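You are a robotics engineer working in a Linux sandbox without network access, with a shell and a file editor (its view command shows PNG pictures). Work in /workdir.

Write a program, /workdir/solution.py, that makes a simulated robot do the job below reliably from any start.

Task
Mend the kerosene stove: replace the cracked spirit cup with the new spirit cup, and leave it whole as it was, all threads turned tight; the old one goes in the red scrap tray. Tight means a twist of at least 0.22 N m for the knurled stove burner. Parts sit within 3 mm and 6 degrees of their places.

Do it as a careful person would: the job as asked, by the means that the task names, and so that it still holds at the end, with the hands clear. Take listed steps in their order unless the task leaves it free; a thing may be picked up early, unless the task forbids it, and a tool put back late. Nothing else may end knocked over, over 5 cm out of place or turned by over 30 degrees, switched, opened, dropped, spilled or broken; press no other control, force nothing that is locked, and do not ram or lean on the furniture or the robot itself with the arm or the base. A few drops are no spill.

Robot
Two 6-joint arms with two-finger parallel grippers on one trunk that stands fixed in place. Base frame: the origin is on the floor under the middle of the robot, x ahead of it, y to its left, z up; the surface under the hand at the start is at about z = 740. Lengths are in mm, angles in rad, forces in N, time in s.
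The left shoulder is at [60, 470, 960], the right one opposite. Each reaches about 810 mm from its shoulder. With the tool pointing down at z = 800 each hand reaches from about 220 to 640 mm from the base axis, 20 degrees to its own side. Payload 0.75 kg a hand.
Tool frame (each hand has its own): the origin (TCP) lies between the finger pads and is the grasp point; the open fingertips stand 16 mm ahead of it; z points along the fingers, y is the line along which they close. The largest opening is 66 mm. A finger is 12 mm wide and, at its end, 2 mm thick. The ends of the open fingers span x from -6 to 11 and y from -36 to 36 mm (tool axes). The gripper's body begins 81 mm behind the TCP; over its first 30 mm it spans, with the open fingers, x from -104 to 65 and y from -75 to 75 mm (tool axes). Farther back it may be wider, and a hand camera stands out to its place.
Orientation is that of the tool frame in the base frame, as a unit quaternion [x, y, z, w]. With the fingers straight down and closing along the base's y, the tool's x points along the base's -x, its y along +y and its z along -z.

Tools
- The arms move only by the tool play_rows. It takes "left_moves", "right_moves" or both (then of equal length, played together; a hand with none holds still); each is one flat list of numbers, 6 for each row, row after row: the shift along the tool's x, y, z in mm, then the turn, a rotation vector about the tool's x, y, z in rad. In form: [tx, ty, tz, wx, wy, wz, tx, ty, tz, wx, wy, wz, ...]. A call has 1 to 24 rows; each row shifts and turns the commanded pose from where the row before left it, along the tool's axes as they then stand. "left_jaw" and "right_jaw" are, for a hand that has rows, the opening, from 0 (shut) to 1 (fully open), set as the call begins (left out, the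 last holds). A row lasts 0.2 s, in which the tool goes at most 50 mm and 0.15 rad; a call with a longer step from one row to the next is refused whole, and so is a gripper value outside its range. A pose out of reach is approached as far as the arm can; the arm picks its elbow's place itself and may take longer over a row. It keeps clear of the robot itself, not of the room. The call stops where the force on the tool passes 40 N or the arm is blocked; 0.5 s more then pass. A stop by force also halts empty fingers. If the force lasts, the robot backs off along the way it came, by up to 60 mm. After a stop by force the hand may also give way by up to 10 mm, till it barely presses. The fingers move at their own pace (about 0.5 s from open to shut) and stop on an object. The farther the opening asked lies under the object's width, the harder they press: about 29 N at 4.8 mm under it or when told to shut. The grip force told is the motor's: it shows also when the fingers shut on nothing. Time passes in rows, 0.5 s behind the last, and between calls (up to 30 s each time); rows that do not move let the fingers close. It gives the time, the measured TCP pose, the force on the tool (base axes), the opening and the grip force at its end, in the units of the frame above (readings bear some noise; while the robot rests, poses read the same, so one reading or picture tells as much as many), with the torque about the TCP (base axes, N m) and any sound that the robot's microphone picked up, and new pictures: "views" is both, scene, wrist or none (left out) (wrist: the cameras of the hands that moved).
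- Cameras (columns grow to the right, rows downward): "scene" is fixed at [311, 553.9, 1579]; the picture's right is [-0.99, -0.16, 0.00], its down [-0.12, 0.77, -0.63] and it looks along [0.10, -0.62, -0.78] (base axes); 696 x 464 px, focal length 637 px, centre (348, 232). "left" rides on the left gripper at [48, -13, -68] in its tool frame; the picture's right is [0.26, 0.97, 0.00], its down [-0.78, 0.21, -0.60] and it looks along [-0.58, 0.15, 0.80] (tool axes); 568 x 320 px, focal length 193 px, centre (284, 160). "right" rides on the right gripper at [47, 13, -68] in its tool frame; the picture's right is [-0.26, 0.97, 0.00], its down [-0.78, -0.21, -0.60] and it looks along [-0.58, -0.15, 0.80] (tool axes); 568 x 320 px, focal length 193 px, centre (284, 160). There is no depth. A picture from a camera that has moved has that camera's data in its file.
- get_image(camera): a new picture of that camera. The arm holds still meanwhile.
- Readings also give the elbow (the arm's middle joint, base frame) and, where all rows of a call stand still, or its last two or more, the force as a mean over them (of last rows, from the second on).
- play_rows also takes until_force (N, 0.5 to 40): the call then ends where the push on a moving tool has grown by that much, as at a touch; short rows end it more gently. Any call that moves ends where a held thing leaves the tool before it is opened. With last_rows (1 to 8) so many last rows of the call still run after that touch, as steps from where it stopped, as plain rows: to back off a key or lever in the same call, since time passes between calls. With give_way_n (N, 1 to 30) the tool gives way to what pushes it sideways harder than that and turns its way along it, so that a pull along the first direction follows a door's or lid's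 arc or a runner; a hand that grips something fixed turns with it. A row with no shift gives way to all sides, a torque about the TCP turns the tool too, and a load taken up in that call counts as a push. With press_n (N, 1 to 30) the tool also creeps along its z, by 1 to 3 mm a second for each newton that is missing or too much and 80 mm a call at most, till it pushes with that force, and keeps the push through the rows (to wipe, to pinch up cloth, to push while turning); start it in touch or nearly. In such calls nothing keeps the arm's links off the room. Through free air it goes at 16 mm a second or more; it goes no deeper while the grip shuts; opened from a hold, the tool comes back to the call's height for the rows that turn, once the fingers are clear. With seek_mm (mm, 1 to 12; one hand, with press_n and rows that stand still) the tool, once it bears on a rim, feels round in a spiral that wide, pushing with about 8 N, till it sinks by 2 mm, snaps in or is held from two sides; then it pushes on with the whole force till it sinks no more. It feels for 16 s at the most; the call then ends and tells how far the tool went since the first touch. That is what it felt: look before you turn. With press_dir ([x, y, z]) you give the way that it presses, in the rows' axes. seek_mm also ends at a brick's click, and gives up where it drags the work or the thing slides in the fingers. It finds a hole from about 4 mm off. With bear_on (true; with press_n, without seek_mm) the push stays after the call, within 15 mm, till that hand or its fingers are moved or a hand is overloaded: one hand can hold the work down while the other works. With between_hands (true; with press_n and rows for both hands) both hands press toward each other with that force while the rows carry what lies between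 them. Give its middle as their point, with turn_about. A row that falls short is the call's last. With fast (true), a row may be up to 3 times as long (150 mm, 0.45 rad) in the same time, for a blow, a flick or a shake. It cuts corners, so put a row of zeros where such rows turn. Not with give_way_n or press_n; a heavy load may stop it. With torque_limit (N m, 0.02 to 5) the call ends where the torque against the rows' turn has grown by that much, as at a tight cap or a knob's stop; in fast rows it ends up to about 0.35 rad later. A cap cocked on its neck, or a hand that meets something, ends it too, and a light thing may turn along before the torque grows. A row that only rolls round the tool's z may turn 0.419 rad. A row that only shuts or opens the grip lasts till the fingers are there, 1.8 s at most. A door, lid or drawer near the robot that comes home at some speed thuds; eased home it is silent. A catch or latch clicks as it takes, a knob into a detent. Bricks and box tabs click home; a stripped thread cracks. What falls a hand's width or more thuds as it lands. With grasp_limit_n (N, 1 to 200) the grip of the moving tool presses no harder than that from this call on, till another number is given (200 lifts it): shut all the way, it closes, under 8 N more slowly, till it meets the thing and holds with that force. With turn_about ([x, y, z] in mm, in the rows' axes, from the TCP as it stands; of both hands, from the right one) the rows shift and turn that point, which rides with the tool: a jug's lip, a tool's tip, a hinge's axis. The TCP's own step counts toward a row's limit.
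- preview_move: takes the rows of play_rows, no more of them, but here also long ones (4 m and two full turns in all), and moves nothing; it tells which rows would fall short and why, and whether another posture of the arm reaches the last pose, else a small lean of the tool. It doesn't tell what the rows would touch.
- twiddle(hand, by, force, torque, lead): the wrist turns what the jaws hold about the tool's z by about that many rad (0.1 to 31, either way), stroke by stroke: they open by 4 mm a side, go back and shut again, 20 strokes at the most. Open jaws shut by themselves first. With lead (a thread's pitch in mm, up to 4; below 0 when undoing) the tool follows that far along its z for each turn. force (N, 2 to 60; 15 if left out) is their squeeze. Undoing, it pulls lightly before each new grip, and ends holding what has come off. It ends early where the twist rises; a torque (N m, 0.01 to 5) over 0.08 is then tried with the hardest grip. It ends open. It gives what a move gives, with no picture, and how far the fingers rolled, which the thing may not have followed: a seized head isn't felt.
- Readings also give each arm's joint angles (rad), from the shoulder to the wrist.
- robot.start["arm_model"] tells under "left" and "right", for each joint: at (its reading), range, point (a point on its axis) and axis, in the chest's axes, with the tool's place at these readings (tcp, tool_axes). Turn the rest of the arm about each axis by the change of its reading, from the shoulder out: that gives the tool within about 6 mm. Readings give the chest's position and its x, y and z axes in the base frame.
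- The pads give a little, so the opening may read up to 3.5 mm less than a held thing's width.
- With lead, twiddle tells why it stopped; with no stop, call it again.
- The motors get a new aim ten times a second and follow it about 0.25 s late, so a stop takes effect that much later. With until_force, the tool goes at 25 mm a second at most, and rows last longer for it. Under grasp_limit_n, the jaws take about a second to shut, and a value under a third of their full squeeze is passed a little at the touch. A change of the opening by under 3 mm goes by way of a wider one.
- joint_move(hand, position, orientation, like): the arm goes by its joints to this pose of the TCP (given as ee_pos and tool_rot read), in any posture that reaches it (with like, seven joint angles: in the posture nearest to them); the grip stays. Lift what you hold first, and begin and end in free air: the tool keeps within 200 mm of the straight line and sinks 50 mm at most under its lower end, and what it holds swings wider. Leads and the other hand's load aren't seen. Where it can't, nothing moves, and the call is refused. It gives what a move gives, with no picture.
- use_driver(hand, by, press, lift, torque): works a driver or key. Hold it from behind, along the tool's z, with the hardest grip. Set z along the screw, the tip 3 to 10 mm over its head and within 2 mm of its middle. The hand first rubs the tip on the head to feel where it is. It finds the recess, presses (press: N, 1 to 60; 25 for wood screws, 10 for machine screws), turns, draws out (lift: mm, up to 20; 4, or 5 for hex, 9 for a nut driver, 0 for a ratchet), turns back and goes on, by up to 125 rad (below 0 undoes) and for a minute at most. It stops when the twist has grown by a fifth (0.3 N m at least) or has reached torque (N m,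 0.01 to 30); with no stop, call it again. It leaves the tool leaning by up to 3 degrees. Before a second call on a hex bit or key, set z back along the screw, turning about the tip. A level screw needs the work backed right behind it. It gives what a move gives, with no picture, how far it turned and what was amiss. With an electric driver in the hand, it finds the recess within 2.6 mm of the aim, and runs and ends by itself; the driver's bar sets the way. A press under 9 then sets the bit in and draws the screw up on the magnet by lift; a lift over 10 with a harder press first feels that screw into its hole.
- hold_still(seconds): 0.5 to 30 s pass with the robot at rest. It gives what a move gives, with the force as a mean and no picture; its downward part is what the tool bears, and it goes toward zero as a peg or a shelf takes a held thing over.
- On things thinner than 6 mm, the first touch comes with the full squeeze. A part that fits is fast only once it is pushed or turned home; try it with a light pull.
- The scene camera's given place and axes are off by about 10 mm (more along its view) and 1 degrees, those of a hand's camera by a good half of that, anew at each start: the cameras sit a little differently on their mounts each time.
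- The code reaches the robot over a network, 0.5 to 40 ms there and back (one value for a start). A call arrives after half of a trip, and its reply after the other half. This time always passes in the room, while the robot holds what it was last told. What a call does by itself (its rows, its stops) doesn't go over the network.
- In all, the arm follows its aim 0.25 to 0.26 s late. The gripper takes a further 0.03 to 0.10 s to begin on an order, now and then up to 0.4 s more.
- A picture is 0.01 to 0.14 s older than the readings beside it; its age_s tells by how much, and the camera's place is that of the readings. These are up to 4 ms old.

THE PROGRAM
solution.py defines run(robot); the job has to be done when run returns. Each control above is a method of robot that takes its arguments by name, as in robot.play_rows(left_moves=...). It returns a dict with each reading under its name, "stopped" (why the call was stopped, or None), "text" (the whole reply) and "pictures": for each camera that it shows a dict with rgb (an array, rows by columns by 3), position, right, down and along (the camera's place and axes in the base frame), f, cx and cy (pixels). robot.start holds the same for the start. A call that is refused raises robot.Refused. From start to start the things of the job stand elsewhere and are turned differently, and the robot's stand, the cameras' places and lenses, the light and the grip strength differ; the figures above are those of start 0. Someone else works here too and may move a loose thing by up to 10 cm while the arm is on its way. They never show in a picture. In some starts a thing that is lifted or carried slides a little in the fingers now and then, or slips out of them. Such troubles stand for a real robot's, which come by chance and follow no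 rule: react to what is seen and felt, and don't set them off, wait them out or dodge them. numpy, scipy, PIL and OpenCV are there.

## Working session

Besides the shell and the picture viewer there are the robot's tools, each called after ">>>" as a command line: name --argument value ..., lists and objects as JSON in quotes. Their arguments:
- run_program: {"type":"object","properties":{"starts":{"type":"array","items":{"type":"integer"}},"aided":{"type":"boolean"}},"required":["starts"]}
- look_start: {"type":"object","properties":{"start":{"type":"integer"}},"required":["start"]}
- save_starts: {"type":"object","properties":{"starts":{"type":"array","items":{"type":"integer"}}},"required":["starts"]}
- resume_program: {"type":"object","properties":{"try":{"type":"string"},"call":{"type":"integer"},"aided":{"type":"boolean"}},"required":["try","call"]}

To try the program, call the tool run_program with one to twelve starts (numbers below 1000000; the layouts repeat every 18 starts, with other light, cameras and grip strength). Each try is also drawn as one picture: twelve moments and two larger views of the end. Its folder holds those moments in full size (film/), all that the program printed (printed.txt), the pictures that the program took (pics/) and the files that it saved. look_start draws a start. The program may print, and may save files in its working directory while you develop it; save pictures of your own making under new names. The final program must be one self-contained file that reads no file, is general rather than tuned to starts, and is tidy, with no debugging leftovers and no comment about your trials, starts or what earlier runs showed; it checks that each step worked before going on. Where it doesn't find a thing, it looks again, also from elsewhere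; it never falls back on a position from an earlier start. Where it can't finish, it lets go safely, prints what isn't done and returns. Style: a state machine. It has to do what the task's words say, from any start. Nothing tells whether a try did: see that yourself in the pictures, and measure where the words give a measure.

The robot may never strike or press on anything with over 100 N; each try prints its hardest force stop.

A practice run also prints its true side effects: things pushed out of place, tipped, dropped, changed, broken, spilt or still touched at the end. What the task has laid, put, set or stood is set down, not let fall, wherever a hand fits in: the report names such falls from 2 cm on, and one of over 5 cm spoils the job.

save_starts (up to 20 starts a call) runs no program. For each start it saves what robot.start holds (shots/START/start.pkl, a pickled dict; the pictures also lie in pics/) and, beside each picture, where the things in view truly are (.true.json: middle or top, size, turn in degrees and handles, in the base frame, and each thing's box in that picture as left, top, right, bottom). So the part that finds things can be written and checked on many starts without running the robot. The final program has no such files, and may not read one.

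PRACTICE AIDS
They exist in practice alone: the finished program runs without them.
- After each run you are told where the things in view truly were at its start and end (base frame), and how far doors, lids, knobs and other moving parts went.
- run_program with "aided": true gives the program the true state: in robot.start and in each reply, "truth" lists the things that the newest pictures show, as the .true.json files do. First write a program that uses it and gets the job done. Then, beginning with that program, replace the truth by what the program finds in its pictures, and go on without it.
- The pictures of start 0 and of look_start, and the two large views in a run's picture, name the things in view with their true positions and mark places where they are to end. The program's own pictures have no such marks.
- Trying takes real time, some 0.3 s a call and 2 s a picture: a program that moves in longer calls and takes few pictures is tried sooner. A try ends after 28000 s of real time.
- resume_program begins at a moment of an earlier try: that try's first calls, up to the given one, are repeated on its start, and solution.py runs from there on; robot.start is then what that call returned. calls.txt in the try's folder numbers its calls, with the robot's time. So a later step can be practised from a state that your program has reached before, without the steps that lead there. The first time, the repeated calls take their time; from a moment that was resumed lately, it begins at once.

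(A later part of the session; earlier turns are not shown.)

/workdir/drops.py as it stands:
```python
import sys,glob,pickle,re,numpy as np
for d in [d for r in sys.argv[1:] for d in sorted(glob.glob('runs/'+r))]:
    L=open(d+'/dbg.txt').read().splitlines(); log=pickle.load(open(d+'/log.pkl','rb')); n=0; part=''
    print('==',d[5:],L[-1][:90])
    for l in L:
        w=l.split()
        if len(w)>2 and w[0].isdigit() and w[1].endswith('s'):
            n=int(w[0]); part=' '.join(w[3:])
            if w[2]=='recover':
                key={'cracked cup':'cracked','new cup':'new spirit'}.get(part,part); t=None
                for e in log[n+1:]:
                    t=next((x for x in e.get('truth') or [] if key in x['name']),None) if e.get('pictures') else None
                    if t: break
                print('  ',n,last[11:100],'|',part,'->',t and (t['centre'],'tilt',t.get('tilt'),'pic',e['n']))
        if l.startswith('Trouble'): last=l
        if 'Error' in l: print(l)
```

```bash
cd /workdir; ls; wc -l src/*.py; python3 drops.py '024*' | head -80
```

```text
Cs.pkl
base.py
brief.py
cal.pkl
cal2.pkl
cal3.pkl
drop.py
drops.py
e1.py
e10.py
e11.py
e12.py
e13.py
e14.py
e15.py
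e16.py
e17.py
e18.py
e19.py
e2.py
e20.py
e3.py
e4.py
e5.py
e6.py
e7.py
e8.py
e9.py
ed.py
ex.py
go.py
kin.py
last.sh
lib.py
mk.py
mont.py
pics
runs
s1.py
s2.py
s3.py
s4.py
s5.py
shots
slips.py
solution.py
src
src_021
start0
t1.py
t10.py
t11.py
t12.py
t13.py
t14.py
t15.py
t16.py
t17.py
t18.py
t2.py
t3.py
t4.py
t5.py
t6.py
t7.py
t8.py
t9.py
v
vis0.py
vis1.py
  179 src/a_geometry.py
  103 src/b_models.py
  213 src/c_vision.py
  243 src/d_arm.py
  156 src/e_survey.py
  295 src/f_bench.py
  462 src/g_job.py
  100 src/z_dev.py
 1751 total
== 024_start10 Not done: the new cup is not fitted; the outer cap is not fitted; the grate is not fitted;
   29 put_aside: DROP grate rise 31 aside 0 from z 928 | grate -> ([403.0, 131.0, 915.0], 'tilt', 0, 'pic', 35)
   72 put_aside: DROP outer cap rise 49 aside 29 from z 904 | outer cap -> ([453.0, 334.0, 765.0], 'tilt', 180, 'pic', 78)
   178 locate: the outer cap is not to be seen | outer cap -> ([453.0, 334.0, 765.0], 'tilt', 180, 'pic', 184)
== 024_start13 Not done: the inner cap is not fitted; the outer cap is not fitted; the grate is not fitte
   27 put_aside: DROP grate rise 27 aside 0 from z 929 | grate -> ([403.0, 230.0, 915.0], 'tilt', 0, 'pic', 33)
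   54 put_aside: DROP grate rise 27 aside 0 from z 927 | grate -> ([404.0, 230.0, 915.0], 'tilt', 0, 'pic', 60)
   98 put_aside: DROP outer cap rise 49 aside 0 from z 902 | outer cap -> ([402.0, 231.0, 886.0], 'tilt', 0, 'pic', 104)
   142 put_aside: DROP inner cap rise 57 aside 38 from z 897 | inner cap -> ([327.0, 431.0, 761.0], 'tilt', 90, 'pic', 153)
   180 put_aside: DROP wind collar rise 70 aside 0 from z 892 | wind collar -> ([400.0, 233.0, 880.0], 'tilt', 0, 'pic', 186)
   208 put_aside: DROP wind collar rise 58 aside 0 from z 892 | wind collar -> ([400.0, 232.0, 880.0], 'tilt', 0, 'pic', 214)
   294 put_aside: DROP burner rise 87 aside 0 from z 876 | burner -> ([398.0, 234.0, 863.0], 'tilt', 0, 'pic', 300)
   319 put_aside: DROP burner rise 85 aside 0 from z 874 | burner -> ([394.0, 237.0, 863.0], 'tilt', 0, 'pic', 325)
   563 pick_up: left hand out of reach, approached as far as the arm can | inner cap -> None
   566 recover: left hand out of reach, approached as far as the arm can | inner cap -> None
   569 recover: left hand out of reach, approached as far as the arm can | inner cap -> None
   572 recover: left hand out of reach, approached as far as the arm can | inner cap -> None
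   575 recover: left hand out of reach, approached as far as the arm can | inner cap -> None
   578 recover: left hand out of reach, approached as far as the arm can | inner cap -> None
   581 recover: left hand out of reach, approached as far as the arm can | inner cap -> None
   584 recover: left hand out of reach, approached as far as the arm can | inner cap -> None
   587 recover: left hand out of reach, approached as far as the arm can | inner cap -> None
   590 recover: left hand out of reach, approached as far as the arm can | inner cap -> None
   593 recover: left hand out of reach, approached as far as the arm can | inner cap -> None
   596 recover: left hand out of reach, approached as far as the arm can | inner cap -> None
   599 recover: left hand out of reach, approached as far as the arm can | inner cap -> None
   602 recover: left hand out of reach, approached as far as the arm can | inner cap -> None
   605 recover: left hand out of reach, approached as far as the arm can | inner cap -> None
   608 recover: left hand out of reach, approached as far as the arm can | inner cap -> None
   611 recover: left hand out of reach, approached as far as the arm can | inner cap -> None
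   614 recover: left hand out of reach, approached as far as the arm can | inner cap -> None
   617 recover: left hand out of reach, approached as far as the arm can | inner cap -> None
   620 recover: left hand out of reach, approached as far as the arm can | inner cap -> None
   623 recover: left hand out of reach, approached as far as the arm can | inner cap -> None
== 024_start14 Not done: the burner is not fitted; the wind collar is not fitted; the inner cap is not fi
   45 put_aside: DROP outer cap rise 47 aside 18 from z 903 | outer cap -> ([401.0, 240.0, 767.0], 'tilt', 90, 'pic', 51)
   82 put_aside: DROP inner cap rise 61 aside 29 from z 897 | inner cap -> ([245.0, 125.0, 761.0], 'tilt', 90, 'pic', 91)
   139 put_aside: DROP wind collar rise 67 aside 0 from z 895 | wind collar -> ([403.0, 82.0, 880.0], 'tilt', 0, 'pic', 145)
   237 put_aside: DROP burner rise 79 aside 0 from z 875 | burner -> ([403.0, 81.0, 863.0], 'tilt', 0, 'pic', 243)
   392 fit: stopped in row 9 (left hand): the held thing left the tool; the commanded pose is no | burner -> ([304.0, 132.0, 768.0], 'tilt', 90, 'pic', 398)
   437 put_aside: DROP burner rise 88 aside 0 from z 774 | burner -> ([302.0, 134.0, 768.0], 'tilt', 90, 'pic', 443)
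   469 put_aside: left hand out of reach, approached as far as the arm can | burner -> None
   472 put_aside: left hand out of reach, approached as far as the arm can | burner -> None
   475 put_aside: left hand out of reach, approached as far as the arm can | burner -> None
   478 put_aside: left hand out of reach, approached as far as the arm can | burner -> None
   481 unload: left hand out of reach, approached as far as the arm can | burner -> None
   484 unload: left hand out of reach, approached as far as the arm can | burner -> None
   490 unload: left hand out of reach, approached as far as the arm can | burner -> None
   503 unload: left hand out of reach, approached as far as the arm can | burner -> None
   509 unload: left hand out of reach, approached as far as the arm can | burner -> None
   516 unload: left hand out of reach, approached as far as the arm can | burner -> None
   522 unload: left hand out of reach, approached as far as the arm can | burner -> None
   534 unload: left hand out of reach, approached as far as the arm can | burner -> None
   542 unload: left hand out of reach, approached as far as the arm can | burner -> None
   550 unload: left hand out of reach, approached as far as the arm can | burner -> None
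   562 unload: left hand out of reach, approached as far as the arm can | burner -> None
   570 unload: left hand out of reach, approached as far as the arm can | burner -> None
   577 unload: left hand out of reach, approached as far as the arm can | burner -> None
   584 unload: left hand out of reach, approached as far as the arm can | burner -> None
   591 unload: left hand out of reach, approached as far as the arm can | burner -> None
   598 unload: left hand out of reach, approached as far as the arm can | burner -> None
   609 unload: left hand out of reach, approached as far as the arm can | burner -> None
   613 unload: left hand out of reach, approached as far as the arm can | burner -> None
   618 unload: left hand out of reach, approached as far as the arm can | burner -> None
== 024_start16 Not done: the new cup is not fitted; the inner cap is not fitted; the outer cap is not fit
   20 put_aside: DROP grate rise 29 aside 0 from z 927 | grate -> ([453.0, 180.0, 915.0], 'tilt', 0, 'pic', 26)
   48 put_aside: DROP grate rise 31 aside 0 from z 927 | grate -> ([452.0, 180.0, 915.0], 'tilt', 0, 'pic', 54)
   117 put_aside: DROP inner cap rise 63 aside 0 from z 899 | inner cap -> ([442.0, 190.0, 890.0], 'tilt', 53, 'pic', 123)
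   224 locate: the inner cap is not to be seen | inner cap -> ([442.0, 190.0, 890.0], 'tilt', 53, 'pic', 231)
== 024_start19 The stove is mended and the cracked cup lies in the tray.
   30 put_aside: DROP grate rise 28 aside 0 from z 929 | grate -> ([453.0, 230.0, 915.0], 'tilt', 0, 'pic', 36)
   54 put_aside: DROP grate rise 32 aside 0 from z 928 | grate -> ([452.0, 230.0, 915.0], 'tilt', 0, 'pic', 60)
   130 put_aside: DROP inner cap rise 57 aside 0 from z 898 | inner cap -> ([452.0, 231.0, 886.0], 'tilt', 0, 'pic', 136)
   177 put_aside: DROP wind collar rise 49 aside 0 from z 893 | wind collar -> ([453.0, 232.0, 880.0], 'tilt', 0, 'pic', 183)
   201 put_aside: DROP wind collar rise 49 aside 0 from z 892 | wind collar -> ([452.0, 231.0, 880.0], 'tilt', 0, 'pic', 207)
   334 fit: DROP new cup rise 69 aside 0 from z 766 | new cup -> ([315.0, 120.0, 756.0], 'tilt', 0, 'pic', 340)
   399 fit: DROP burner rise 37 aside 0 from z 786 | burner -> ([340.0, 358.0, 772.0], 'tilt', 0, 'pic', 405)
   424 fit: DROP burner rise 41 aside 0 from z 785 | burner -> ([339.0, 360.0, 772.0], 'tilt', 0, 'pic', 430)
   524 fit: stopped in row 7 (left hand): the held thing left the tool; the commanded pose is no | wind collar -> ([314.0, 523.0, 760.0], 'tilt', 0, 'pic', 530)
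== 024_start20 The stove is mended and the cracked cup lies in the tray.
```

```bash
cd /workdir; cat src/a_*.py src/b_*.py
```

```text
import copy
import itertools

import cv2
import numpy as np
from scipy.spatial.transform import Rotation

DEG = np.pi / 180
BOARD_Z, TABLE_Z = 749.0, 740.0
ORIGIN, UP = np.zeros(3), np.array([0.0, 0.0, 1.0])
DOWNWARD = np.diag([-1.0, 1.0, -1.0])


# ---------------------------------------------------------------- poses

def turn(vector):
    return cv2.Rodrigues(np.array(vector, float))[0]


def turn_vector(matrix):
    return Rotation.from_matrix(matrix).as_rotvec()


def pose(position=(0, 0, 0), axes=np.eye(3)):
    matrix = np.eye(4)
    matrix[:3, :3], matrix[:3, 3] = axes, position
    return matrix


def level(x, y, z, yaw=0.0):
    return pose((x, y, z), turn(UP * yaw))


def inverse(frame):
    return pose(-frame[:3, 3] @ frame[:3, :3], frame[:3, :3].T)


def carry(frame, points):
    return np.asarray(points, float) @ frame[:3, :3].T + frame[:3, 3]


def nudged(frame, step):
    """The frame shifted by step[:3] and turned about its own origin by step[3:]."""
    return pose(frame[:3, 3] + step[:3], turn(step[3:]) @ frame[:3, :3])


def raised(frame, height):
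    return pose(frame[:3, 3] + UP * height, frame[:3, :3])


def at_height(frame, z):
    return raised(frame, z - frame[2, 3])


def gap(goal, frame):
    """The step that nudges frame onto goal."""
    return np.r_[goal[:3, 3] - frame[:3, 3], turn_vector(goal[:3, :3] @ frame[:3, :3].T)]


def yaw_of(frame):
    return np.arctan2(-frame[0, 1], frame[1, 1])


def pitched(angle):
    return pose(axes=turn((0, angle, 0)))


def heading(frame):
    """The yaw toward which the frame leans, or its own yaw if it hardly leans."""
    return np.arctan2(frame[1, 2], frame[0, 2]) if size(frame[:2, 2]) > 0.14 else yaw_of(frame)


def lean_of(frame):
    return np.arccos(np.clip(frame[2, 2], -1, 1))


def wrapped(angle, period=2 * np.pi):
    return (angle + period / 2) % period - period / 2


def size(vector):
    return float(np.linalg.norm(vector))


def span(reach, step):
    count = int(round(reach / step))
    return np.arange(-count, count + 1) * float(step)


def lattice(xs, ys, zs=(0.0,)):
    return np.stack(np.meshgrid(xs, ys, zs, indexing="ij"), -1).reshape(-1, 3)


# ---------------------------------------------------------------- shapes

class Shape:
    """A rigid body of turned profiles and boxes, with the edges that a camera sees on it."""

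    def __init__(self):
        self.cones, self.flanks, self.boxes = [], [], []
        self.points, self.tangents = np.zeros((0, 3)), np.zeros((0, 3))

    def _add(self, points, tangents):
        self.points = np.vstack([self.points, points])
        self.tangents = np.vstack([self.tangents, np.broadcast_to(tangents, points.shape)])
        return self

    def line(self, start, end, count):
        way = np.subtract(end, start)
        return self._add(start + np.outer((np.arange(count) + 0.5) / count, way), way / size(way))

    def loop(self, corners, spacing):
        for start, end in zip(corners, np.roll(corners, -1, axis=0)):
            self.line(start, end, int(size(end - start) / spacing))
        return self

    def circle(self, radius, z, count, at=ORIGIN):
        angle = (np.arange(count) + 0.5) * 2 * np.pi / count
        cos, sin = np.cos(angle), np.sin(angle)
        return self._add(np.c_[radius * cos, radius * sin, z + 0 * cos] + at, np.c_[-sin, cos, 0 * cos])

    def turned(self, profile, rims=(), flanks=(), spacing=2.5, at=ORIGIN):
        """A profile of (radius, z) pairs; rims and flanks name its corners and sides that show."""
        sides = [(at, *a, *b) for a, b in zip(profile, profile[1:])]
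        self.cones += sides
        self.flanks += [(*sides[i], spacing) for i in flanks]
        for i in rims:
            self.circle(*profile[i], max(12, int(2 * np.pi * profile[i][0] / spacing)), at)
        return self

    def box(self, low, high, yaw=0.0, counts=(0, 0, 0)):
        limits, axes = np.array([low, high], float), turn(UP * yaw)
        self.boxes.append((limits, axes))
        for axis, i, j in itertools.product(np.flatnonzero(counts), (0, 1), (0, 1)):
            ends = limits.copy()
            ends[:, axis - 1], ends[:, axis - 2] = limits[i, axis - 1], limits[j, axis - 2]
            self.line(*(ends @ axes.T), counts[axis])
        return self

    def edges(self, eye):
        """Points and tangents of the fixed edges and of the outlines as seen from eye."""
        seen = Shape()._add(self.points, self.tangents)
        for at, r0, z0, r1, z1, spacing in self.flanks:
            x, y, z = eye - at
            cos = (r0 + (z - z0) * (r1 - r0) / (z1 - z0)) / (np.hypot(x, y) + 1e-6)
            for sign in (-1, 1) if abs(cos) < 0.9 else ():
                axes = turn(UP * (np.arctan2(y, x) + sign * np.arccos(cos)))
                seen.line(at + axes @ (r0, 0, z0), at + axes @ (r1, 0, z1), max(2, int(abs(z1 - z0) / spacing)))
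        return seen.points, seen.tangents

    def hides(self, eye, points):
        """Which of the points lie behind this body as seen from eye."""
        rays = points - eye + 1e-9
        far = np.linalg.norm(rays, axis=1)
        rays, far = rays / far[:, None], far - 0.7
        hidden = np.zeros(len(points), bool)
        for at, r0, z0, r1, z1 in self.cones:
            aside = (eye - at)[:2]
            if z0 == z1:
                t = (z0 - eye[2]) / rays[:, 2]
                radius = np.linalg.norm(aside + t[:, None] * rays[:, :2], axis=1)
                hidden |= (t > 0) & (t < far) & ((radius - r0) * (radius - r1) < 0)
                continue
            slope = (r1 - r0) / (z1 - z0)
            radius = r0 + slope * (eye[2] - z0)
            a = rays[:, 0] ** 2 + rays[:, 1] ** 2 - (slope * rays[:, 2]) ** 2
            b = rays[:, :2] @ aside - radius * slope * rays[:, 2]
            square = b * b - a * (aside @ aside - radius ** 2)
            for sign in (-1, 1):
                t = (sign * np.sqrt(np.maximum(square, 0)) - b) / (a + 1e-12)
                z = eye[2] + t * rays[:, 2]
                hidden |= (square > 1e-3) & (t > 0) & (t < far) & ((z - z0) * (z - z1) < 0)
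        for limits, axes in self.boxes:
            t = (limits + [[0.03], [-0.03]] - eye @ axes)[:, None] / (rays @ axes)
            enter, leave = t.min(0).max(1), t.max(0).min(1)
            hidden |= (enter < leave) & (enter > 0) & (enter < far)
        return hidden


BOARD_HALF = np.array([150.0, 380.0])
CORNERS = np.array([[-1, -1, 1], [1, -1, 1], [1, 1, 1], [-1, 1, 1]], float)
BOARD = Shape().loop(CORNERS * [*BOARD_HALF, 0], 14)
BOARD_PEG = np.array([[-90.0, 200.0, 12.0]])


def floor_under(point, board):
    on_board = np.all(np.abs(carry(inverse(board), point)[:2]) < BOARD_HALF)
    return np.array([*point[:2], BOARD_Z if on_board else TABLE_Z])


def tank_shape():
    shape = Shape().turned([(63.2, 3), (63.2, 47), (50, 56), (30, 63), (7, 66), (7, 84)], rims=[1], spacing=6)
    shape.turned([(5, 86), (5, 100.7), (3.8, 101.8), (0, 101.8)], rims=[2], flanks=[0])
    for yaw in np.arange(3) * 120 * DEG:
        shape.turned([(2.8, 48), (2.8, 154)], flanks=[0], spacing=9, at=72 * turn(UP * yaw)[:, 0])
        shape.box((69.4, -2.9, 154), (75.1, 2.9, 168.5), yaw, (2, 2, 3))
        shape.box((60.2, -2.9, 154), (69.4, 2.9, 158.3), yaw, (3, 2, 0))
    return shape


def grate_shape():
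    shape = Shape().turned([(60.1, 0.5), (68.4, 0.5), (68.4, 4), (60.1, 4), (60.1, 0.5)], rims=range(4), spacing=5.6)
    shape.turned([(0, 4), (12.1, 4), (12.1, 17.3), (0, 17.3)], rims=[2], spacing=4)
    for fin in range(6):
        shape.box((12, -2.05, 4), (65.2, 2.05, 17.3), (30 + 60 * fin) * DEG, (8, 1, 2))
    return shape


def tray_shape():
    shape = Shape().box((-54, -44, 0), (54, 44, 4))
    for side, (half, length) in enumerate([(60, 40), (50, 50)] * 2):
        axes = turn(UP * side * 90 * DEG)
        for out, low, high, rim in ((half - 5, 0, 24, 0.5), (half, 24, 27, 27)):
            shape.box((out - 3, -length - 8, low), (out, length + 8, high), side * 90 * DEG)
            shape.line(axes @ (out, -length, rim), axes @ (out, length, rim), 18)
    return shape


def stove_cloud():
    """Points on the bare stove that a hand has to miss; the pump may stand beside any of the legs."""
    cloud = Shape().turned([(64, 10), (64, 47), (50, 68), (30, 65), (10, 84), (3, 102)], rims=range(6), spacing=14)
    for leg in range(3):
        way, pump = turn(UP * leg * 120 * DEG)[:, 0], turn(UP * (leg * 120 + 20) * DEG)[:, 0]
        cloud.line(75 * way + 40 * UP, 75 * way + 172 * UP, 14).line(58 * way + 158 * UP, 70 * way + 169 * UP, 3)
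        cloud.line(60 * pump + 55 * UP, 95 * pump + 75 * UP, 4)
    return cloud.points


PAD, FINGERTIP = np.array([3.0, 0.0, 11.0]), 16.0


def hand_boxes(side, width):
    """Lowest and highest corners of boxes that cover fingers, camera and gripper body (tool frame)."""
    steps = [16, 10, 4, -2, -10, -20, -36]
    finger = [[(-1.4 - 0.33 * (16 - low), 0, low), (9 + 0.27 * (16 - low), 1.7 + 0.44 * (16 - low), high)]
              for high, low in zip(steps, steps[1:])]
    finger = np.array([*finger, [(-17, 0, -81), (29, 25, -36)]]) + [0, width / 2, 0]
    camera = [(30, -42, -81), (70, 16, -55)] if side == "left" else [(30, -16, -81), (70, 42, -55)]
    return np.sort([*finger, *finger * [1, -1, 1], camera, [(-104, -75, -260), (70, 75, -81)]], axis=1)


def finger_points(width, side):
    """Tip corners of one finger, and the ways in which its edges run back from them (tool frame)."""
    points = np.array([[8.4, 0, 16], [-1.4, -0.1, 16], [8.4, 1.7, 16]]) + [0, width / 2, 0]
    return np.vstack([points, [[0.2, 0.44, -1], [-0.357, 0.1, -1]]]) * [1, side, 1]


def finger_shape(width):
    shape = Shape()
    for side in (-1, 1):
        near, far, outer, outer_way, far_way = finger_points(width, side)
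        for start, end, count in ((outer + 28 * outer_way, outer + 2 * outer_way, 14),
                                  (0.85 * near + 0.15 * far, 0.15 * near + 0.85 * far, 10),
                                  (far + 2 * far_way, far + 40 * far_way, 18)):
            shape.line(*(start, end)[::side], count)
    return shape


def finger_hulls(width):
    """Convex pieces that cover the fingers (tool frame)."""
    blade = [(8.4, 0, 16), (-1.4, 0, 16), (8.4, 1.7, 16), (18.5, 0, -34), (18.5, 24, -34), (-14, 0, -50), (-14, 24, -50)]
    root = [(x, y, z) for x, z in ((17, -28), (24, -37), (28, -45), (29, -55), (25, -70), (-17, -70), (-9, -28))
            for y in (0, 25)]
    return [(np.array(piece) + [0, width / 2, 0]) * [1, side, 1] for piece in (blade, root) for side in (-1, 1)]


TANK, GRATE, TRAY, STOVE_CLOUD = tank_shape(), grate_shape(), tray_shape(), stove_cloud()
CUP = Shape().turned([(5.6, 0), (24.7, 0), (25, 14), (23.8, 14), (23.4, 2.1), (5.6, 2.1), (5.6, 0)], [0, 1, 2, 3, 5], [1])
BURNER = Shape().turned([(0, 0), (9.5, 0), (9.5, 18.2), (18.7, 18.2), (18.7, 33.2), (15.1, 33.2), (15.1, 38.2),
                         (14.1, 39.8), (8.4, 39.8), (8.4, 45.2), (7.2, 47.2), (0, 47.2)], [1, *range(3, 11)], [1, 3])
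COLLAR = Shape().turned([(15.6, 0), (23.3, 0), (29.2, 7.2), (29.2, 23.2), (27.9, 23.2), (27.9, 7.9), (22.7, 1.7),
                         (15.6, 1.7), (15.6, 0)], range(8), [2], spacing=3)
INNER_CAP = Shape().turned([(0, 0), (11.4, 0), (11.4, 20), (10.1, 22.5), (0, 22.5)], [1, 2, 3], [1], spacing=1.8)
OUTER_CAP = Shape().turned([(0, 0), (18.1, 0), (18.1, 29.2), (15.6, 32), (0, 32)], [1, 2, 3], [1])
RING = Shape().circle(68.4, 3, 60).circle(-60.1, 3, 60)

# A tint is the way in which the colour changes across an edge. A paint bounds log(R/G), log(G/B) and G.
DARK, WOOD = np.full(3, -0.58), np.array([0.8, 0, -0.8])
BRASS, COPPER = [(0.05, 0.47, 25), (0.55, 3, 400)], [(0.38, 0.22, 15), (1.0, 0.95, 400)]
RED, GREEN = [(0.38, -0.3, 5), (3, 0.4, 400)], [(-1, -0.15, 0), (0.06, 0.35, 150)]
STEEL, BLACK = [(-0.15, -0.2, 15), (0.24, 0.2, 400)], [(-0.3, -0.3, 0), (0.35, 0.45, 105)]
```

```bash
cd /workdir; cat src/c_*.py src/d_*.py
```

```text
# ---------------------------------------------------------------- pictures

class Picture:
    """One picture of a hand camera. Bodies are (shape, pose in the camera's frame) pairs."""

    def __init__(self, data):
        self.rgb = cv2.GaussianBlur(np.asarray(data["rgb"], np.float32), (0, 0), 0.7)
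        self.rgb *= 190 / max(np.percentile(self.rgb[..., 0], 80), 20)
        logs = np.log(self.rgb + 8)
        self.colour = np.dstack([logs[..., :2] - logs[..., 1:], self.rgb[..., 1]])
        self.focal, self.centre = data["f"], np.array([data["cx"], data["cy"]]) - 0.5
        self.clear = np.zeros(self.rgb.shape[:2], np.uint8)
        self.clear[4:-4, 4:-4] = 1
        self.camera = np.eye(4)
        self._slopes = {}

    def project(self, points):
        return self.centre + self.focal * points[..., :2] / np.maximum(points[..., 2:], 1.0)

    def viewed(self, bodies):
        return [(shape, inverse(self.camera) @ frame) for shape, frame in bodies]

    def cell(self, pixels):
        rows, columns = self.clear.shape
        return (np.clip(pixels[..., 1] + 0.5, 0, rows - 1).astype(int),
                np.clip(pixels[..., 0] + 0.5, 0, columns - 1).astype(int))

    def blank(self, points, margin):
        """Leaves the convex hull of these points out of all later searches."""
        hull = cv2.convexHull(self.project(points).round().astype(np.int32))
        cv2.fillConvexPoly(self.clear, hull, 0)
        cv2.polylines(self.clear, [hull], True, 0, 2 * margin)

    def without(self, bodies):
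        """The same picture, with the turned bodies among these left out."""
        rest = copy.copy(self)
        rest.clear = self.clear.copy()
        for shape, frame in self.viewed(bodies):
            for at, r0, z0, r1, z1 in shape.cones:
                points = carry(frame, Shape().circle(r0, z0, 16, at).circle(r1, z1, 16, at).points)
                if points[:, 2].min() > 20:
                    rest.blank(points, 2)
        return rest

    def outline(self, bodies, screens=(), cropped=True):
        """The bodies' visible edges: body number, own coordinates, pixel and normal of each point."""
        found = []
        for number, (shape, frame) in enumerate(bodies):
            own, tangents = shape.edges(inverse(frame)[:3, 3])
            found.append((np.full(len(own), number), own, carry(frame, own), carry(frame, own + 0.1 * tangents)))
        owner, own, points, ahead = (np.concatenate(column) for column in zip(*found))
        pixels = self.project(points)
        along = self.project(ahead) - pixels
        length = np.linalg.norm(along, axis=1) + 1e-9
        keep = (points[:, 2] > 20) & (length * points[:, 2] > 0.02 * self.focal)
        if cropped:
            keep &= self.clear[self.cell(pixels)] > 0
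        for shape, frame in [*bodies, *screens]:
            back = inverse(frame)
            keep[keep] = ~shape.hides(back[:3, 3], carry(back, points[keep]))
        return owner[keep], own[keep], pixels[keep], (along[:, ::-1] * [1, -1] / length[:, None])[keep]

    def strength(self, pixels, normals, blur, tint=None):
        """From 0 to 1, how clearly an edge runs through each pixel; with tint, one along which that colour rises."""
        if blur not in self._slopes:
            smooth = cv2.GaussianBlur(self.rgb, (0, 0), blur) * (np.hypot(blur, 1.2) / 8)
            self._slopes[blur] = cv2.Sobel(smooth, -1, 1, 0), cv2.Sobel(smooth, -1, 0, 1)
        cell = self.cell(pixels)
        right, down = (slope[cell] for slope in self._slopes[blur])
        across = right * normals[..., :1] + down * normals[..., 1:]
        along = right * normals[..., 1:] - down * normals[..., :1]
        if tint is None:
            across, along = np.linalg.norm(across, axis=-1), np.linalg.norm(along, axis=-1)
        else:
            across, along = across @ tint, np.abs(along @ tint)
        excess = np.maximum(across - 2 * along, 0)
        return excess / (excess + 5) * self.clear[cell]

    def shows(self, pixels, paint):
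        cell = self.cell(pixels)
        return np.all((self.colour[cell] > paint[0]) & (self.colour[cell] < paint[1]), axis=-1) * self.clear[cell]

    def painted(self, pixels, paint):
        """The share of the points just inside an outline that show the paint."""
        inside = 0.85 * pixels + 0.15 * pixels.mean(-2, keepdims=True)
        clear = self.clear[self.cell(inside)]
        return self.shows(inside, paint).sum(-1) / np.maximum(clear.sum(-1), 0.3 * clear.shape[-1])

    def rank(self, shape, frames, shifts, blur, tint=None, paint=None, screens=(), least=0.6):
        """(score, pose) for each frame at its best shift, best first; both are given in the camera's parent frame."""
        view, ranked = inverse(self.camera), []
        for frame in frames:
            _, own, _, normals = self.outline([(shape, view @ frame)], self.viewed(screens), cropped=False)
            if len(own) < 8:
                continue
            points, moves = carry(view @ frame, own).astype(np.float32), (shifts @ view[:3, :3].T).astype(np.float32)
            weights = np.ones(len(shifts))
            if paint is not None:
                sample = self.project(points[::1 + len(own) // 24] + moves[:, None])
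                weights = np.minimum(2.5 * self.painted(sample, paint), 1)
            likely = np.flatnonzero(weights > 0.4)
            if len(likely):
                pixels = self.project(points + moves[likely, None])
                shown = np.maximum(self.clear[self.cell(pixels)].sum(1), least * len(own))
                scores = weights[likely] * self.strength(pixels, normals, blur, tint).sum(1) / shown
                ranked.append((scores.max(), pose(shifts[likely[scores.argmax()]]) @ frame))
        return sorted(ranked, key=lambda entry: -entry[0])

    def search(self, shape, frames, shifts, blur, tint=None, **options):
        return next(iter(self.rank(shape, frames, shifts, blur, tint, **options)), (0.0, frames[0]))

    def match(self, pixels, normals, reach):
        """How far along each normal the nearest clear edge lies, and whether there is one."""
        offsets = span(reach + 1, 0.5)
        lines = pixels[:, None] + offsets[:, None] * normals[:, None]
        beside = (normals[:, ::-1] * [-1, 1])[:, None]
        left, middle, right = (cv2.remap(self.rgb, (lines + k * beside).astype(np.float32), None, cv2.INTER_CUBIC,
                                         borderMode=cv2.BORDER_REPLICATE) for k in (-1, 0, 1))
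        profile = (left + middle + right) / 3
        across = np.linalg.norm(profile[:, 2:] - profile[:, :-2], axis=2)
        along = np.linalg.norm(right - left, axis=2)[:, 2:-2] / 2
        before, peak, after, offsets = across[:, :-2], across[:, 1:-1], across[:, 2:], offsets[2:-2]
        is_edge = (peak >= before) & (peak > after) & (peak > 4) & (along < 0.45 * peak)
        merit = is_edge * np.minimum(peak, 40) * np.exp(-(offsets / (0.8 * reach)) ** 2)
        best = np.arange(len(pixels)), merit.argmax(1)
        shift = 0.25 * (before - after)[best] / ((before - 2 * peak + after)[best] - 1e-6)
        return offsets[best[1]] + np.clip(shift, -0.5, 0.5), merit[best] > 0

    def evidence(self, scene, values, reach, screens):
        """For each visible edge point of scene(values, self): its body, offset, weight and derivatives."""
        owner, own, pixels, normals = self.outline(scene(values, self), self.viewed(screens))
        jacobian = np.zeros((len(own), len(values)))
        if not len(own):
            return owner, np.zeros(0), np.zeros(0), jacobian
        offsets, found = self.match(pixels, normals, reach)
        for i, step in enumerate(np.eye(len(values)) * 1e-4):
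            frames = np.array([frame for _, frame in scene(values + step, self)])[owner]
            moved = self.project(np.einsum("nij,nj->ni", frames[:, :3, :3], own) + frames[:, :3, 3])
            jacobian[:, i] = ((moved - pixels) * normals).sum(1) / 1e-4
        return owner, offsets, found * solitude(pixels, normals) / (1 + (3 * offsets / reach) ** 2) / 0.7 ** 2, jacobian

    def wrong_end(self, cap, frame):
        """Whether the cap's end that faces the camera belies the pose; only its open end is dark inside the rim."""
        facing = frame[:3, 2] @ frame[:3, 3] / size(frame[:3, 3])
        rings = [Shape().circle(share * cap.radius, cap.height * (facing < 0), 24).points for share in (0.5, 0.9)]
        inside, rim = np.median(self.rgb[self.cell(self.project(carry(frame, rings)))][..., 1], axis=1)
        return abs(facing) > 0.6 and (inside < 0.7 * rim) != (facing > 0)

    def find(self, thing, frames, shifts, spread, screens=(), expected=None, tries=6, others=()):
        """The best of the poses that start from the search's leading hits and from the expected pose.

        Other pictures of the same thing share in refining and judging them.
        """
        hits = self.rank(thing.shape, frames, shifts, 2, paint=thing.paint, least=0.5)[:tries]
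        found = [refine([self, *others], thing, frame, spread, screens) for _, frame in hits]
        if expected is not None:
            quality, frame = refine([self, *others], thing, expected, spread, screens)
            found.append((quality + 0.03, frame))
        return max(found, key=lambda entry: entry[0], default=(0.0, None))

    def scan(self, thing, board, spread, screens):
        """Finds the thing anywhere on or by the board; only tiles that show enough of its paint are searched."""
        shifts, frames = lattice(span(35, 2.5), span(35, 2.5)), []
        for tile in carry(board, lattice(np.arange(-210, 141, 70), span(420, 70))):
            pixels = self.project(carry(inverse(self.camera), tile + UP * thing.height / 2 + shifts))
            if self.shows(pixels, thing.paint).sum() * 2.5 ** 2 > 0.25 * min(thing.radius, 40) ** 2:
                frames += [thing.resting(floor_under(tile, board), *attitude) for attitude in thing.attitudes()]
        return self.find(thing, frames, shifts, spread, screens, tries=20 if thing.fallen else 10)


def fit_edges(pictures, scene, start, mean, information, reaches, screens=()):
    """Moves the values of scene(values, picture) till its edges lie on the pictures', under a Gaussian prior.

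    Gives the values, their information matrix, and per body the numbers of matched and of visible points.
    """
    values = np.array(start, float)
    for reach in reaches:
        evidence = [picture.evidence(scene, values, reach, screens) for picture in pictures]
        owner, offsets, weights, jacobian = (np.concatenate(column) for column in zip(*evidence))
        posterior = information + jacobian.T @ (jacobian * weights[:, None])
        change = np.linalg.solve(posterior, jacobian.T @ (weights * offsets) + information @ (mean - values))
        values += change
    matched = (weights > 0) & (np.abs(offsets - jacobian @ change) < 1.0)
    bodies = range(len(scene(values, pictures[0])))
    return values, posterior, np.array([(matched[owner == i].sum(), (owner == i).sum()) for i in bodies])


def refine(pictures, thing, frame, spread, screens):
    """From 0 to 1, how well the pictures bear out the thing near that pose (spread: mm and degrees), and where."""
    def scene(step, picture):
        return picture.viewed([(thing.shape, nudged(frame, step))])

    prior, first = np.diag((np.array(spread) * [1, 1, 1, DEG, DEG, DEG]) ** -2), pictures[0]
    step, _, counts = fit_edges(pictures, scene, np.zeros(6), np.zeros(6), prior, (4, 4, 3, 3, 2, 2), screens)
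    _, _, pixels, _ = first.outline(scene(step, first), first.viewed(screens), cropped=False)
    if min(len(pixels), counts[0, 1]) < 8 or first.painted(pixels, thing.paint) < 0.2:
        return 0.0, frame
    whole = len(pictures) * len(first.outline(scene(step, first), cropped=False)[0])
    quality = counts[0, 0] / max(counts[0, 1], thing.least_view * whole)
    if thing.fallen and thing.shape in (INNER_CAP, OUTER_CAP):
        quality *= 0.8 ** sum(picture.wrong_end(thing, scene(step, picture)[0][1]) for picture in pictures)
    return quality, nudged(frame, step)


def solitude(pixels, normals):
    """A weight for each edge point: low where a second edge runs so close by that the two blur into one."""
    apart = pixels[None] - pixels[:, None]
    across = np.abs(apart[..., 0] * normals[:, :1] + apart[..., 1] * normals[:, 1:])
    along = np.abs(apart[..., 0] * normals[:, 1:] - apart[..., 1] * normals[:, :1])
    crowded = (across > 0.6) & (across < 2.2) & (along < 4) & (np.abs(normals @ normals.T) > 0.97)
    return np.where(crowded.any(1), 0.25, 1.0)


# ---------------------------------------------------------------- arms

JOINTS = [0, 1, 3, 4, 5, 6]
WRIST_REACH = 594.0
LEAST_WRIST_BEND = 0.15
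FOREARM_RADIUS = 38.0
FULLY_OPEN = 66.0
TOUCH = 6.0
STIFFNESS = 200.0
LEFT_MOUNT = pose((47.7, -12.6, -67.5), turn(np.array([-31.15, -24.0, 72.4]) * DEG))
MOUNTS = {"left": LEFT_MOUNT, "right": np.diag([1, -1, 1, 1]) @ LEFT_MOUNT @ np.diag([-1, 1, 1, 1])}

# An arm's errors: joint zeros, a shift of the whole arm, the camera's mount, and the sag of shoulder and elbow.
ZEROS, SHIFT, MOUNT, SAG = slice(0, 6), slice(6, 9), slice(9, 15), slice(15, 17)
ERROR_SPREAD = np.r_[np.array([0.8, 0.5, 0.5, 3, 3, 3]) * DEG, [10] * 3, [6] * 3, [0.45 * DEG] * 3, [0.5 * DEG] * 2]

# Friction lets a joint rest anywhere within PLAY of its command plus a droop (rad).
PLAY = np.array([4.0, 10.5, 7.5, 2.2, 1.5, 5.3]) / 1000
DROOP = np.array([0.0, 11.0, -4.0, 0.0, 2.0, 2.0]) / 1000


class Trouble(Exception):
    """A step did not work out."""


class Arm:
    """One arm. Its poses are true ones: the readings, corrected by the errors that the survey finds."""

    def __init__(self, robot, side, errors):
        self.robot, self.side, self.errors = robot, side, errors
        model = robot.start["arm_model"][side]
        chest = pose(robot.start["chest position"], np.transpose(robot.start["chest axes"]))
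        left, _, right = np.linalg.svd(np.transpose(model["tool_axes"]))
        self.model_tool = chest @ pose(model["tcp"], left @ right)
        self.model_angles = np.array(model["at"])[JOINTS]
        self.limits = np.array(model["range"])[JOINTS]
        self.limits[4, 0] = LEAST_WRIST_BEND
        self.pivots = carry(chest, np.array(model["point"])[JOINTS])
        self.axes = np.array([chest[:3, :3] @ model["axis"][i] / size(model["axis"][i]) for i in JOINTS])
        self.shoulder = self.pivots[1]
        self.wrist = carry(inverse(self.model_tool), self.pivots[4])
        self.home = pointing_down(260, 420 if side == "left" else -420, 1080)
        self.droop = DROOP.copy()
        self.read(robot.start)
        self.command = self.angles.copy()

    def forward(self, angles):
        """The tool's pose as it would be read at these angles, and its Jacobian."""
        frame, pivots, axes = np.eye(4), [], []
        for pivot, axis, angle in zip(self.pivots, self.axes, angles - self.model_angles):
            pivots.append(carry(frame, pivot))
            axes.append(frame[:3, :3] @ axis)
            rotation = turn(axis * angle)
            frame = frame @ pose(pivot - rotation @ pivot, rotation)
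        frame = frame @ self.model_tool
        return frame, np.hstack([np.cross(axes, frame[:3, 3] - pivots), axes]).T

    def true_pose(self, angles, errors):
        offsets = errors[ZEROS].copy()
        offsets[1:3] += errors[SAG] * np.sin([angles[1], angles[1] + angles[2]])
        return pose(errors[SHIFT]) @ self.forward(angles + offsets)[0]

    def mount(self, errors=None):
        return nudged(MOUNTS[self.side], (self.errors if errors is None else errors)[MOUNT])

    @property
    def tool(self):
        return self.true_pose(self.angles, self.errors)

    def wrist_way(self, goal):
        """The way from the shoulder to the wrist at that pose."""
        return carry(goal, self.wrist) - self.shoulder - self.errors[SHIFT]

    def slack(self, goal):
        return WRIST_REACH - size(self.wrist_way(goal))

    def forearm(self, goal):
        """Points along the forearm at its flattest, with the tool at that pose."""
        inward = self.wrist_way(goal) * [-1, -1, 0]
        return carry(goal, self.wrist) + np.outer(range(0, 200, 20), inward / size(inward) + 0.17 * UP)

    def drawn_in(self, goal):
        """The pose, shifted level toward the shoulder as far as the reach asks."""
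        inward = self.wrist_way(goal) * [-1, -1, 0]
        for distance in range(0, 400, 4):
            nearer = pose(inward * distance / size(inward)) @ goal
            if self.slack(nearer) > 0 and self.reaches(nearer):
                return nearer
        return goal

    def solve(self, goal):
        """The joint readings at which the tool truly has that pose, with the elbow up and the wrist unflipped."""
        way = goal[:3, 3] - self.shoulder
        bearing = np.arctan2(way[1], way[0]) * self.axes[0][2]
        angles = np.array([bearing, 0.4, 1.5, 0, 1.24, wrapped(bearing - yaw_of(goal) * self.axes[0][2])])
        for _ in range(30):
            step = np.linalg.solve(self.forward(angles)[1], gap(goal, self.true_pose(angles, self.errors)))
            angles += step * min(1, 0.3 / (np.abs(step).max() + 1e-9))
            if size(step) < 1e-5:
                if np.all((angles > self.limits[:, 0] + 0.05) & (angles < self.limits[:, 1] - 0.05)):
                    return angles
                break
        raise Trouble(f"the {self.side} hand can't reach {goal[:3, 3].round()}")

    def reaches(self, goal):
        try:
            self.solve(goal)
        except Trouble:
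            return False
        return True

    def read(self, reply):
        """Takes over a reply; joint angles and tool pose are merged, as each is rounded in its own way."""
        self.reply = reply
        angles = np.array(reply[self.side + "_joint angles"])[JOINTS]
        told = pose(reply[self.side + "_ee_pos"], Rotation.from_quat(reply[self.side + "_tool_rot"]).as_matrix())
        frame, jacobian = self.forward(angles)
        weights = np.array([0.006] * 3 + [0.7] * 3)
        rows = np.vstack([jacobian * weights[:, None], np.eye(6)])
        self.angles = angles + np.linalg.lstsq(rows, np.r_[gap(told, frame) * weights, np.zeros(6)], rcond=None)[0]
        self.width = reply[self.side + "_gripper_width"]
        self.force = np.array(reply.get(self.side + "_mean force", reply[self.side + "_ft_force"]))
        self.twist = reply[self.side + "_torque"][2]

    def play(self, rows, jaw=None, **options):
        """Plays rows and tells whether a torque limit ended them; any other stop is trouble."""
        if jaw is not None:
            options[self.side + "_jaw"] = float(np.clip(jaw / FULLY_OPEN, 0, 1))
        for first in range(0, len(rows), 24):
            options[self.side + "_moves"] = np.ravel(rows[first:first + 24]).astype(float).tolist()
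            self.read(self.robot.play_rows(**options))
            stop = self.reply["stopped"] or next((key for key in self.reply if "out of reach" in key), None)
            if stop:
                self.command, self.droop = self.angles.copy(), DROOP.copy()
                if "torque_limit" in options and "torque" in stop:
                    return True
                raise Trouble(stop)
        return False

    def drive(self, command, step, rest=1, free=True, **options):
        """Takes the commanded pose along a straight line to this joint command; in free air it learns the droop."""
        rows, before, change = [], self.angles, command - self.command
        path = [self.forward(self.command + t * change)[0] for t in np.linspace(0, 1, 9)]
        swing = 8 * max(size(gap(a, b)[3:]) for a, b in zip(path, path[1:]))
        count = int(max(size(gap(path[-1], path[0])[:3]) / step, swing / 0.13)) + 1
        frame = path[0]
        for t in np.arange(1, count + 1) / count:
            ahead = self.forward(self.command + t * change)[0]
            ahead[:3, 3] = (1 - t) * path[0][:3, 3] + t * path[-1][:3, 3]
            rows.append(gap(inverse(frame) @ ahead, np.eye(4)))
            frame = ahead
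        self.command = command
        self.play(rows + [np.zeros(6)] * rest, **options)
        if free:
            lag, moved = self.angles - self.command, self.angles - before
            trust = 0.7 * np.clip(np.abs(moved) / 0.006 - 0.3, 0, 1)
            self.droop = np.clip(self.droop + trust * (lag + np.sign(moved) * PLAY - self.droop), lag - PLAY, lag + PLAY)

    def move(self, goal, step=30, **options):
        """Goes to the pose, with the command set beyond it by what friction will take."""
        wanted = self.solve(self.drawn_in(goal))
        self.drive(wanted - self.droop + PLAY * np.clip((wanted - self.angles) / 0.003, -1, 1), step, **options)

    def trim(self, goal, height_tolerance):
        """One correction. The wrist has the least friction, so it takes what is small and sideways."""
        error, jacobian = gap(goal, self.tool), self.forward(self.angles)[1]
        change = np.linalg.solve(jacobian, error)
        free = np.r_[np.abs(change[:3]) > [0.003, height_tolerance / 600, 0.004], True, True, True]
        weights = np.array([10, 10, 1, 60, 60, 60])[:, None]
        change[~free] = 0
        change[free] = np.linalg.lstsq(jacobian[:, free] * weights, error * weights[:, 0], rcond=None)[0]
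        free &= np.abs(change) > [0.0003, 0.0003, 0.0003, 0.0006, 0.0006, 0.004]
        lead = np.sign(change) * (self.command + self.droop - self.angles)
        self.drive(self.command + free * (0.7 * change + 0.45 * np.sign(change) * (PLAY - lead)), step=6)

    def settle(self, goal, tolerance=0.7, height_tolerance=1.8, tries=10, **options):
        """Goes to the pose and corrects till the tool rests there."""
        self.move(goal, **options)
        for _ in range(tries):
            error = gap(goal, self.tool)
            if size(error[:2]) < tolerance and abs(error[2]) < height_tolerance and size(error[3:]) < 1.2 * DEG:
                return
            if self.force[2] > 2 * TOUCH:
                break
            self.trim(goal, height_tolerance)
        if size(gap(goal, self.tool)[:3] * [1, 1, 0.5]) > tolerance + 1.5:
            raise Trouble(f"something keeps the {self.side} hand from its place")

    def sink(self, z, steps=7):
        """Lowers the tool to that height or till something bears it; the shoulder alone keeps it best on its line."""
        for _ in range(steps):
            height, command = self.tool[2, 3], self.command.copy()
            if height < z + 1:
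                return
            command[1] = max(command[1], self.angles[1] - self.droop[1] + PLAY[1]) - 5 / self.forward(self.angles)[1][2, 1]
            self.drive(command, step=5, rest=2, free=False)
            if self.force[2] > TOUCH and self.tool[2, 3] > height - 1.5:
                return

    def touch_down(self, goal):
        """Lowers the tool gently past the pose till something bears it; gives how far above the pose that is."""
        self.move(raised(goal, 1), step=3, free=False)
        self.sink(goal[2, 3] - 8)
        return self.tool[2, 3] - goal[2, 3]

    def bear_down(self, force):
        """Pushes straight down on what the tool touches, with about that force."""
        for _ in range(3):
            if self.force[2] < 0.8 * force:
                torques = self.forward(self.angles)[1][2] / 1000 * (self.force[2] - force)
                self.drive(self.command + torques / STIFFNESS, step=12, rest=2, free=False)

    def relax(self):
        """Takes the push off the tool without moving it."""
        self.drive(self.angles - self.droop, step=12, rest=0, free=False)

    def roll(self, angle, rate=0.4, **options):
        """Turns the last joint alone; with the tool pointing down, a positive angle is anticlockwise from above."""
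        count = int(abs(angle) / rate) + 1
        self.command = self.command + np.eye(6)[5] * angle
        return self.play([np.eye(6)[5] * -angle / count] * count + [np.zeros(6)] * 2, **options)

    def jaws(self, width):
        self.play([np.zeros(6)] * 2, jaw=width)

    def snapshot(self):
        return Picture(self.robot.get_image(camera=self.side)["pictures"][self.side])

    def blank_fingers(self, picture):
        for hull in finger_hulls(self.width):
            picture.blank(carry(inverse(self.mount()), hull), 3)

    def look(self):
        picture = self.snapshot()
        self.blank_fingers(picture)
        picture.camera = self.tool @ self.mount()
        return picture


def pointing_down(x, y, z, yaw=0.0):
    return level(x, y, z, yaw) @ pose(axes=DOWNWARD)
```

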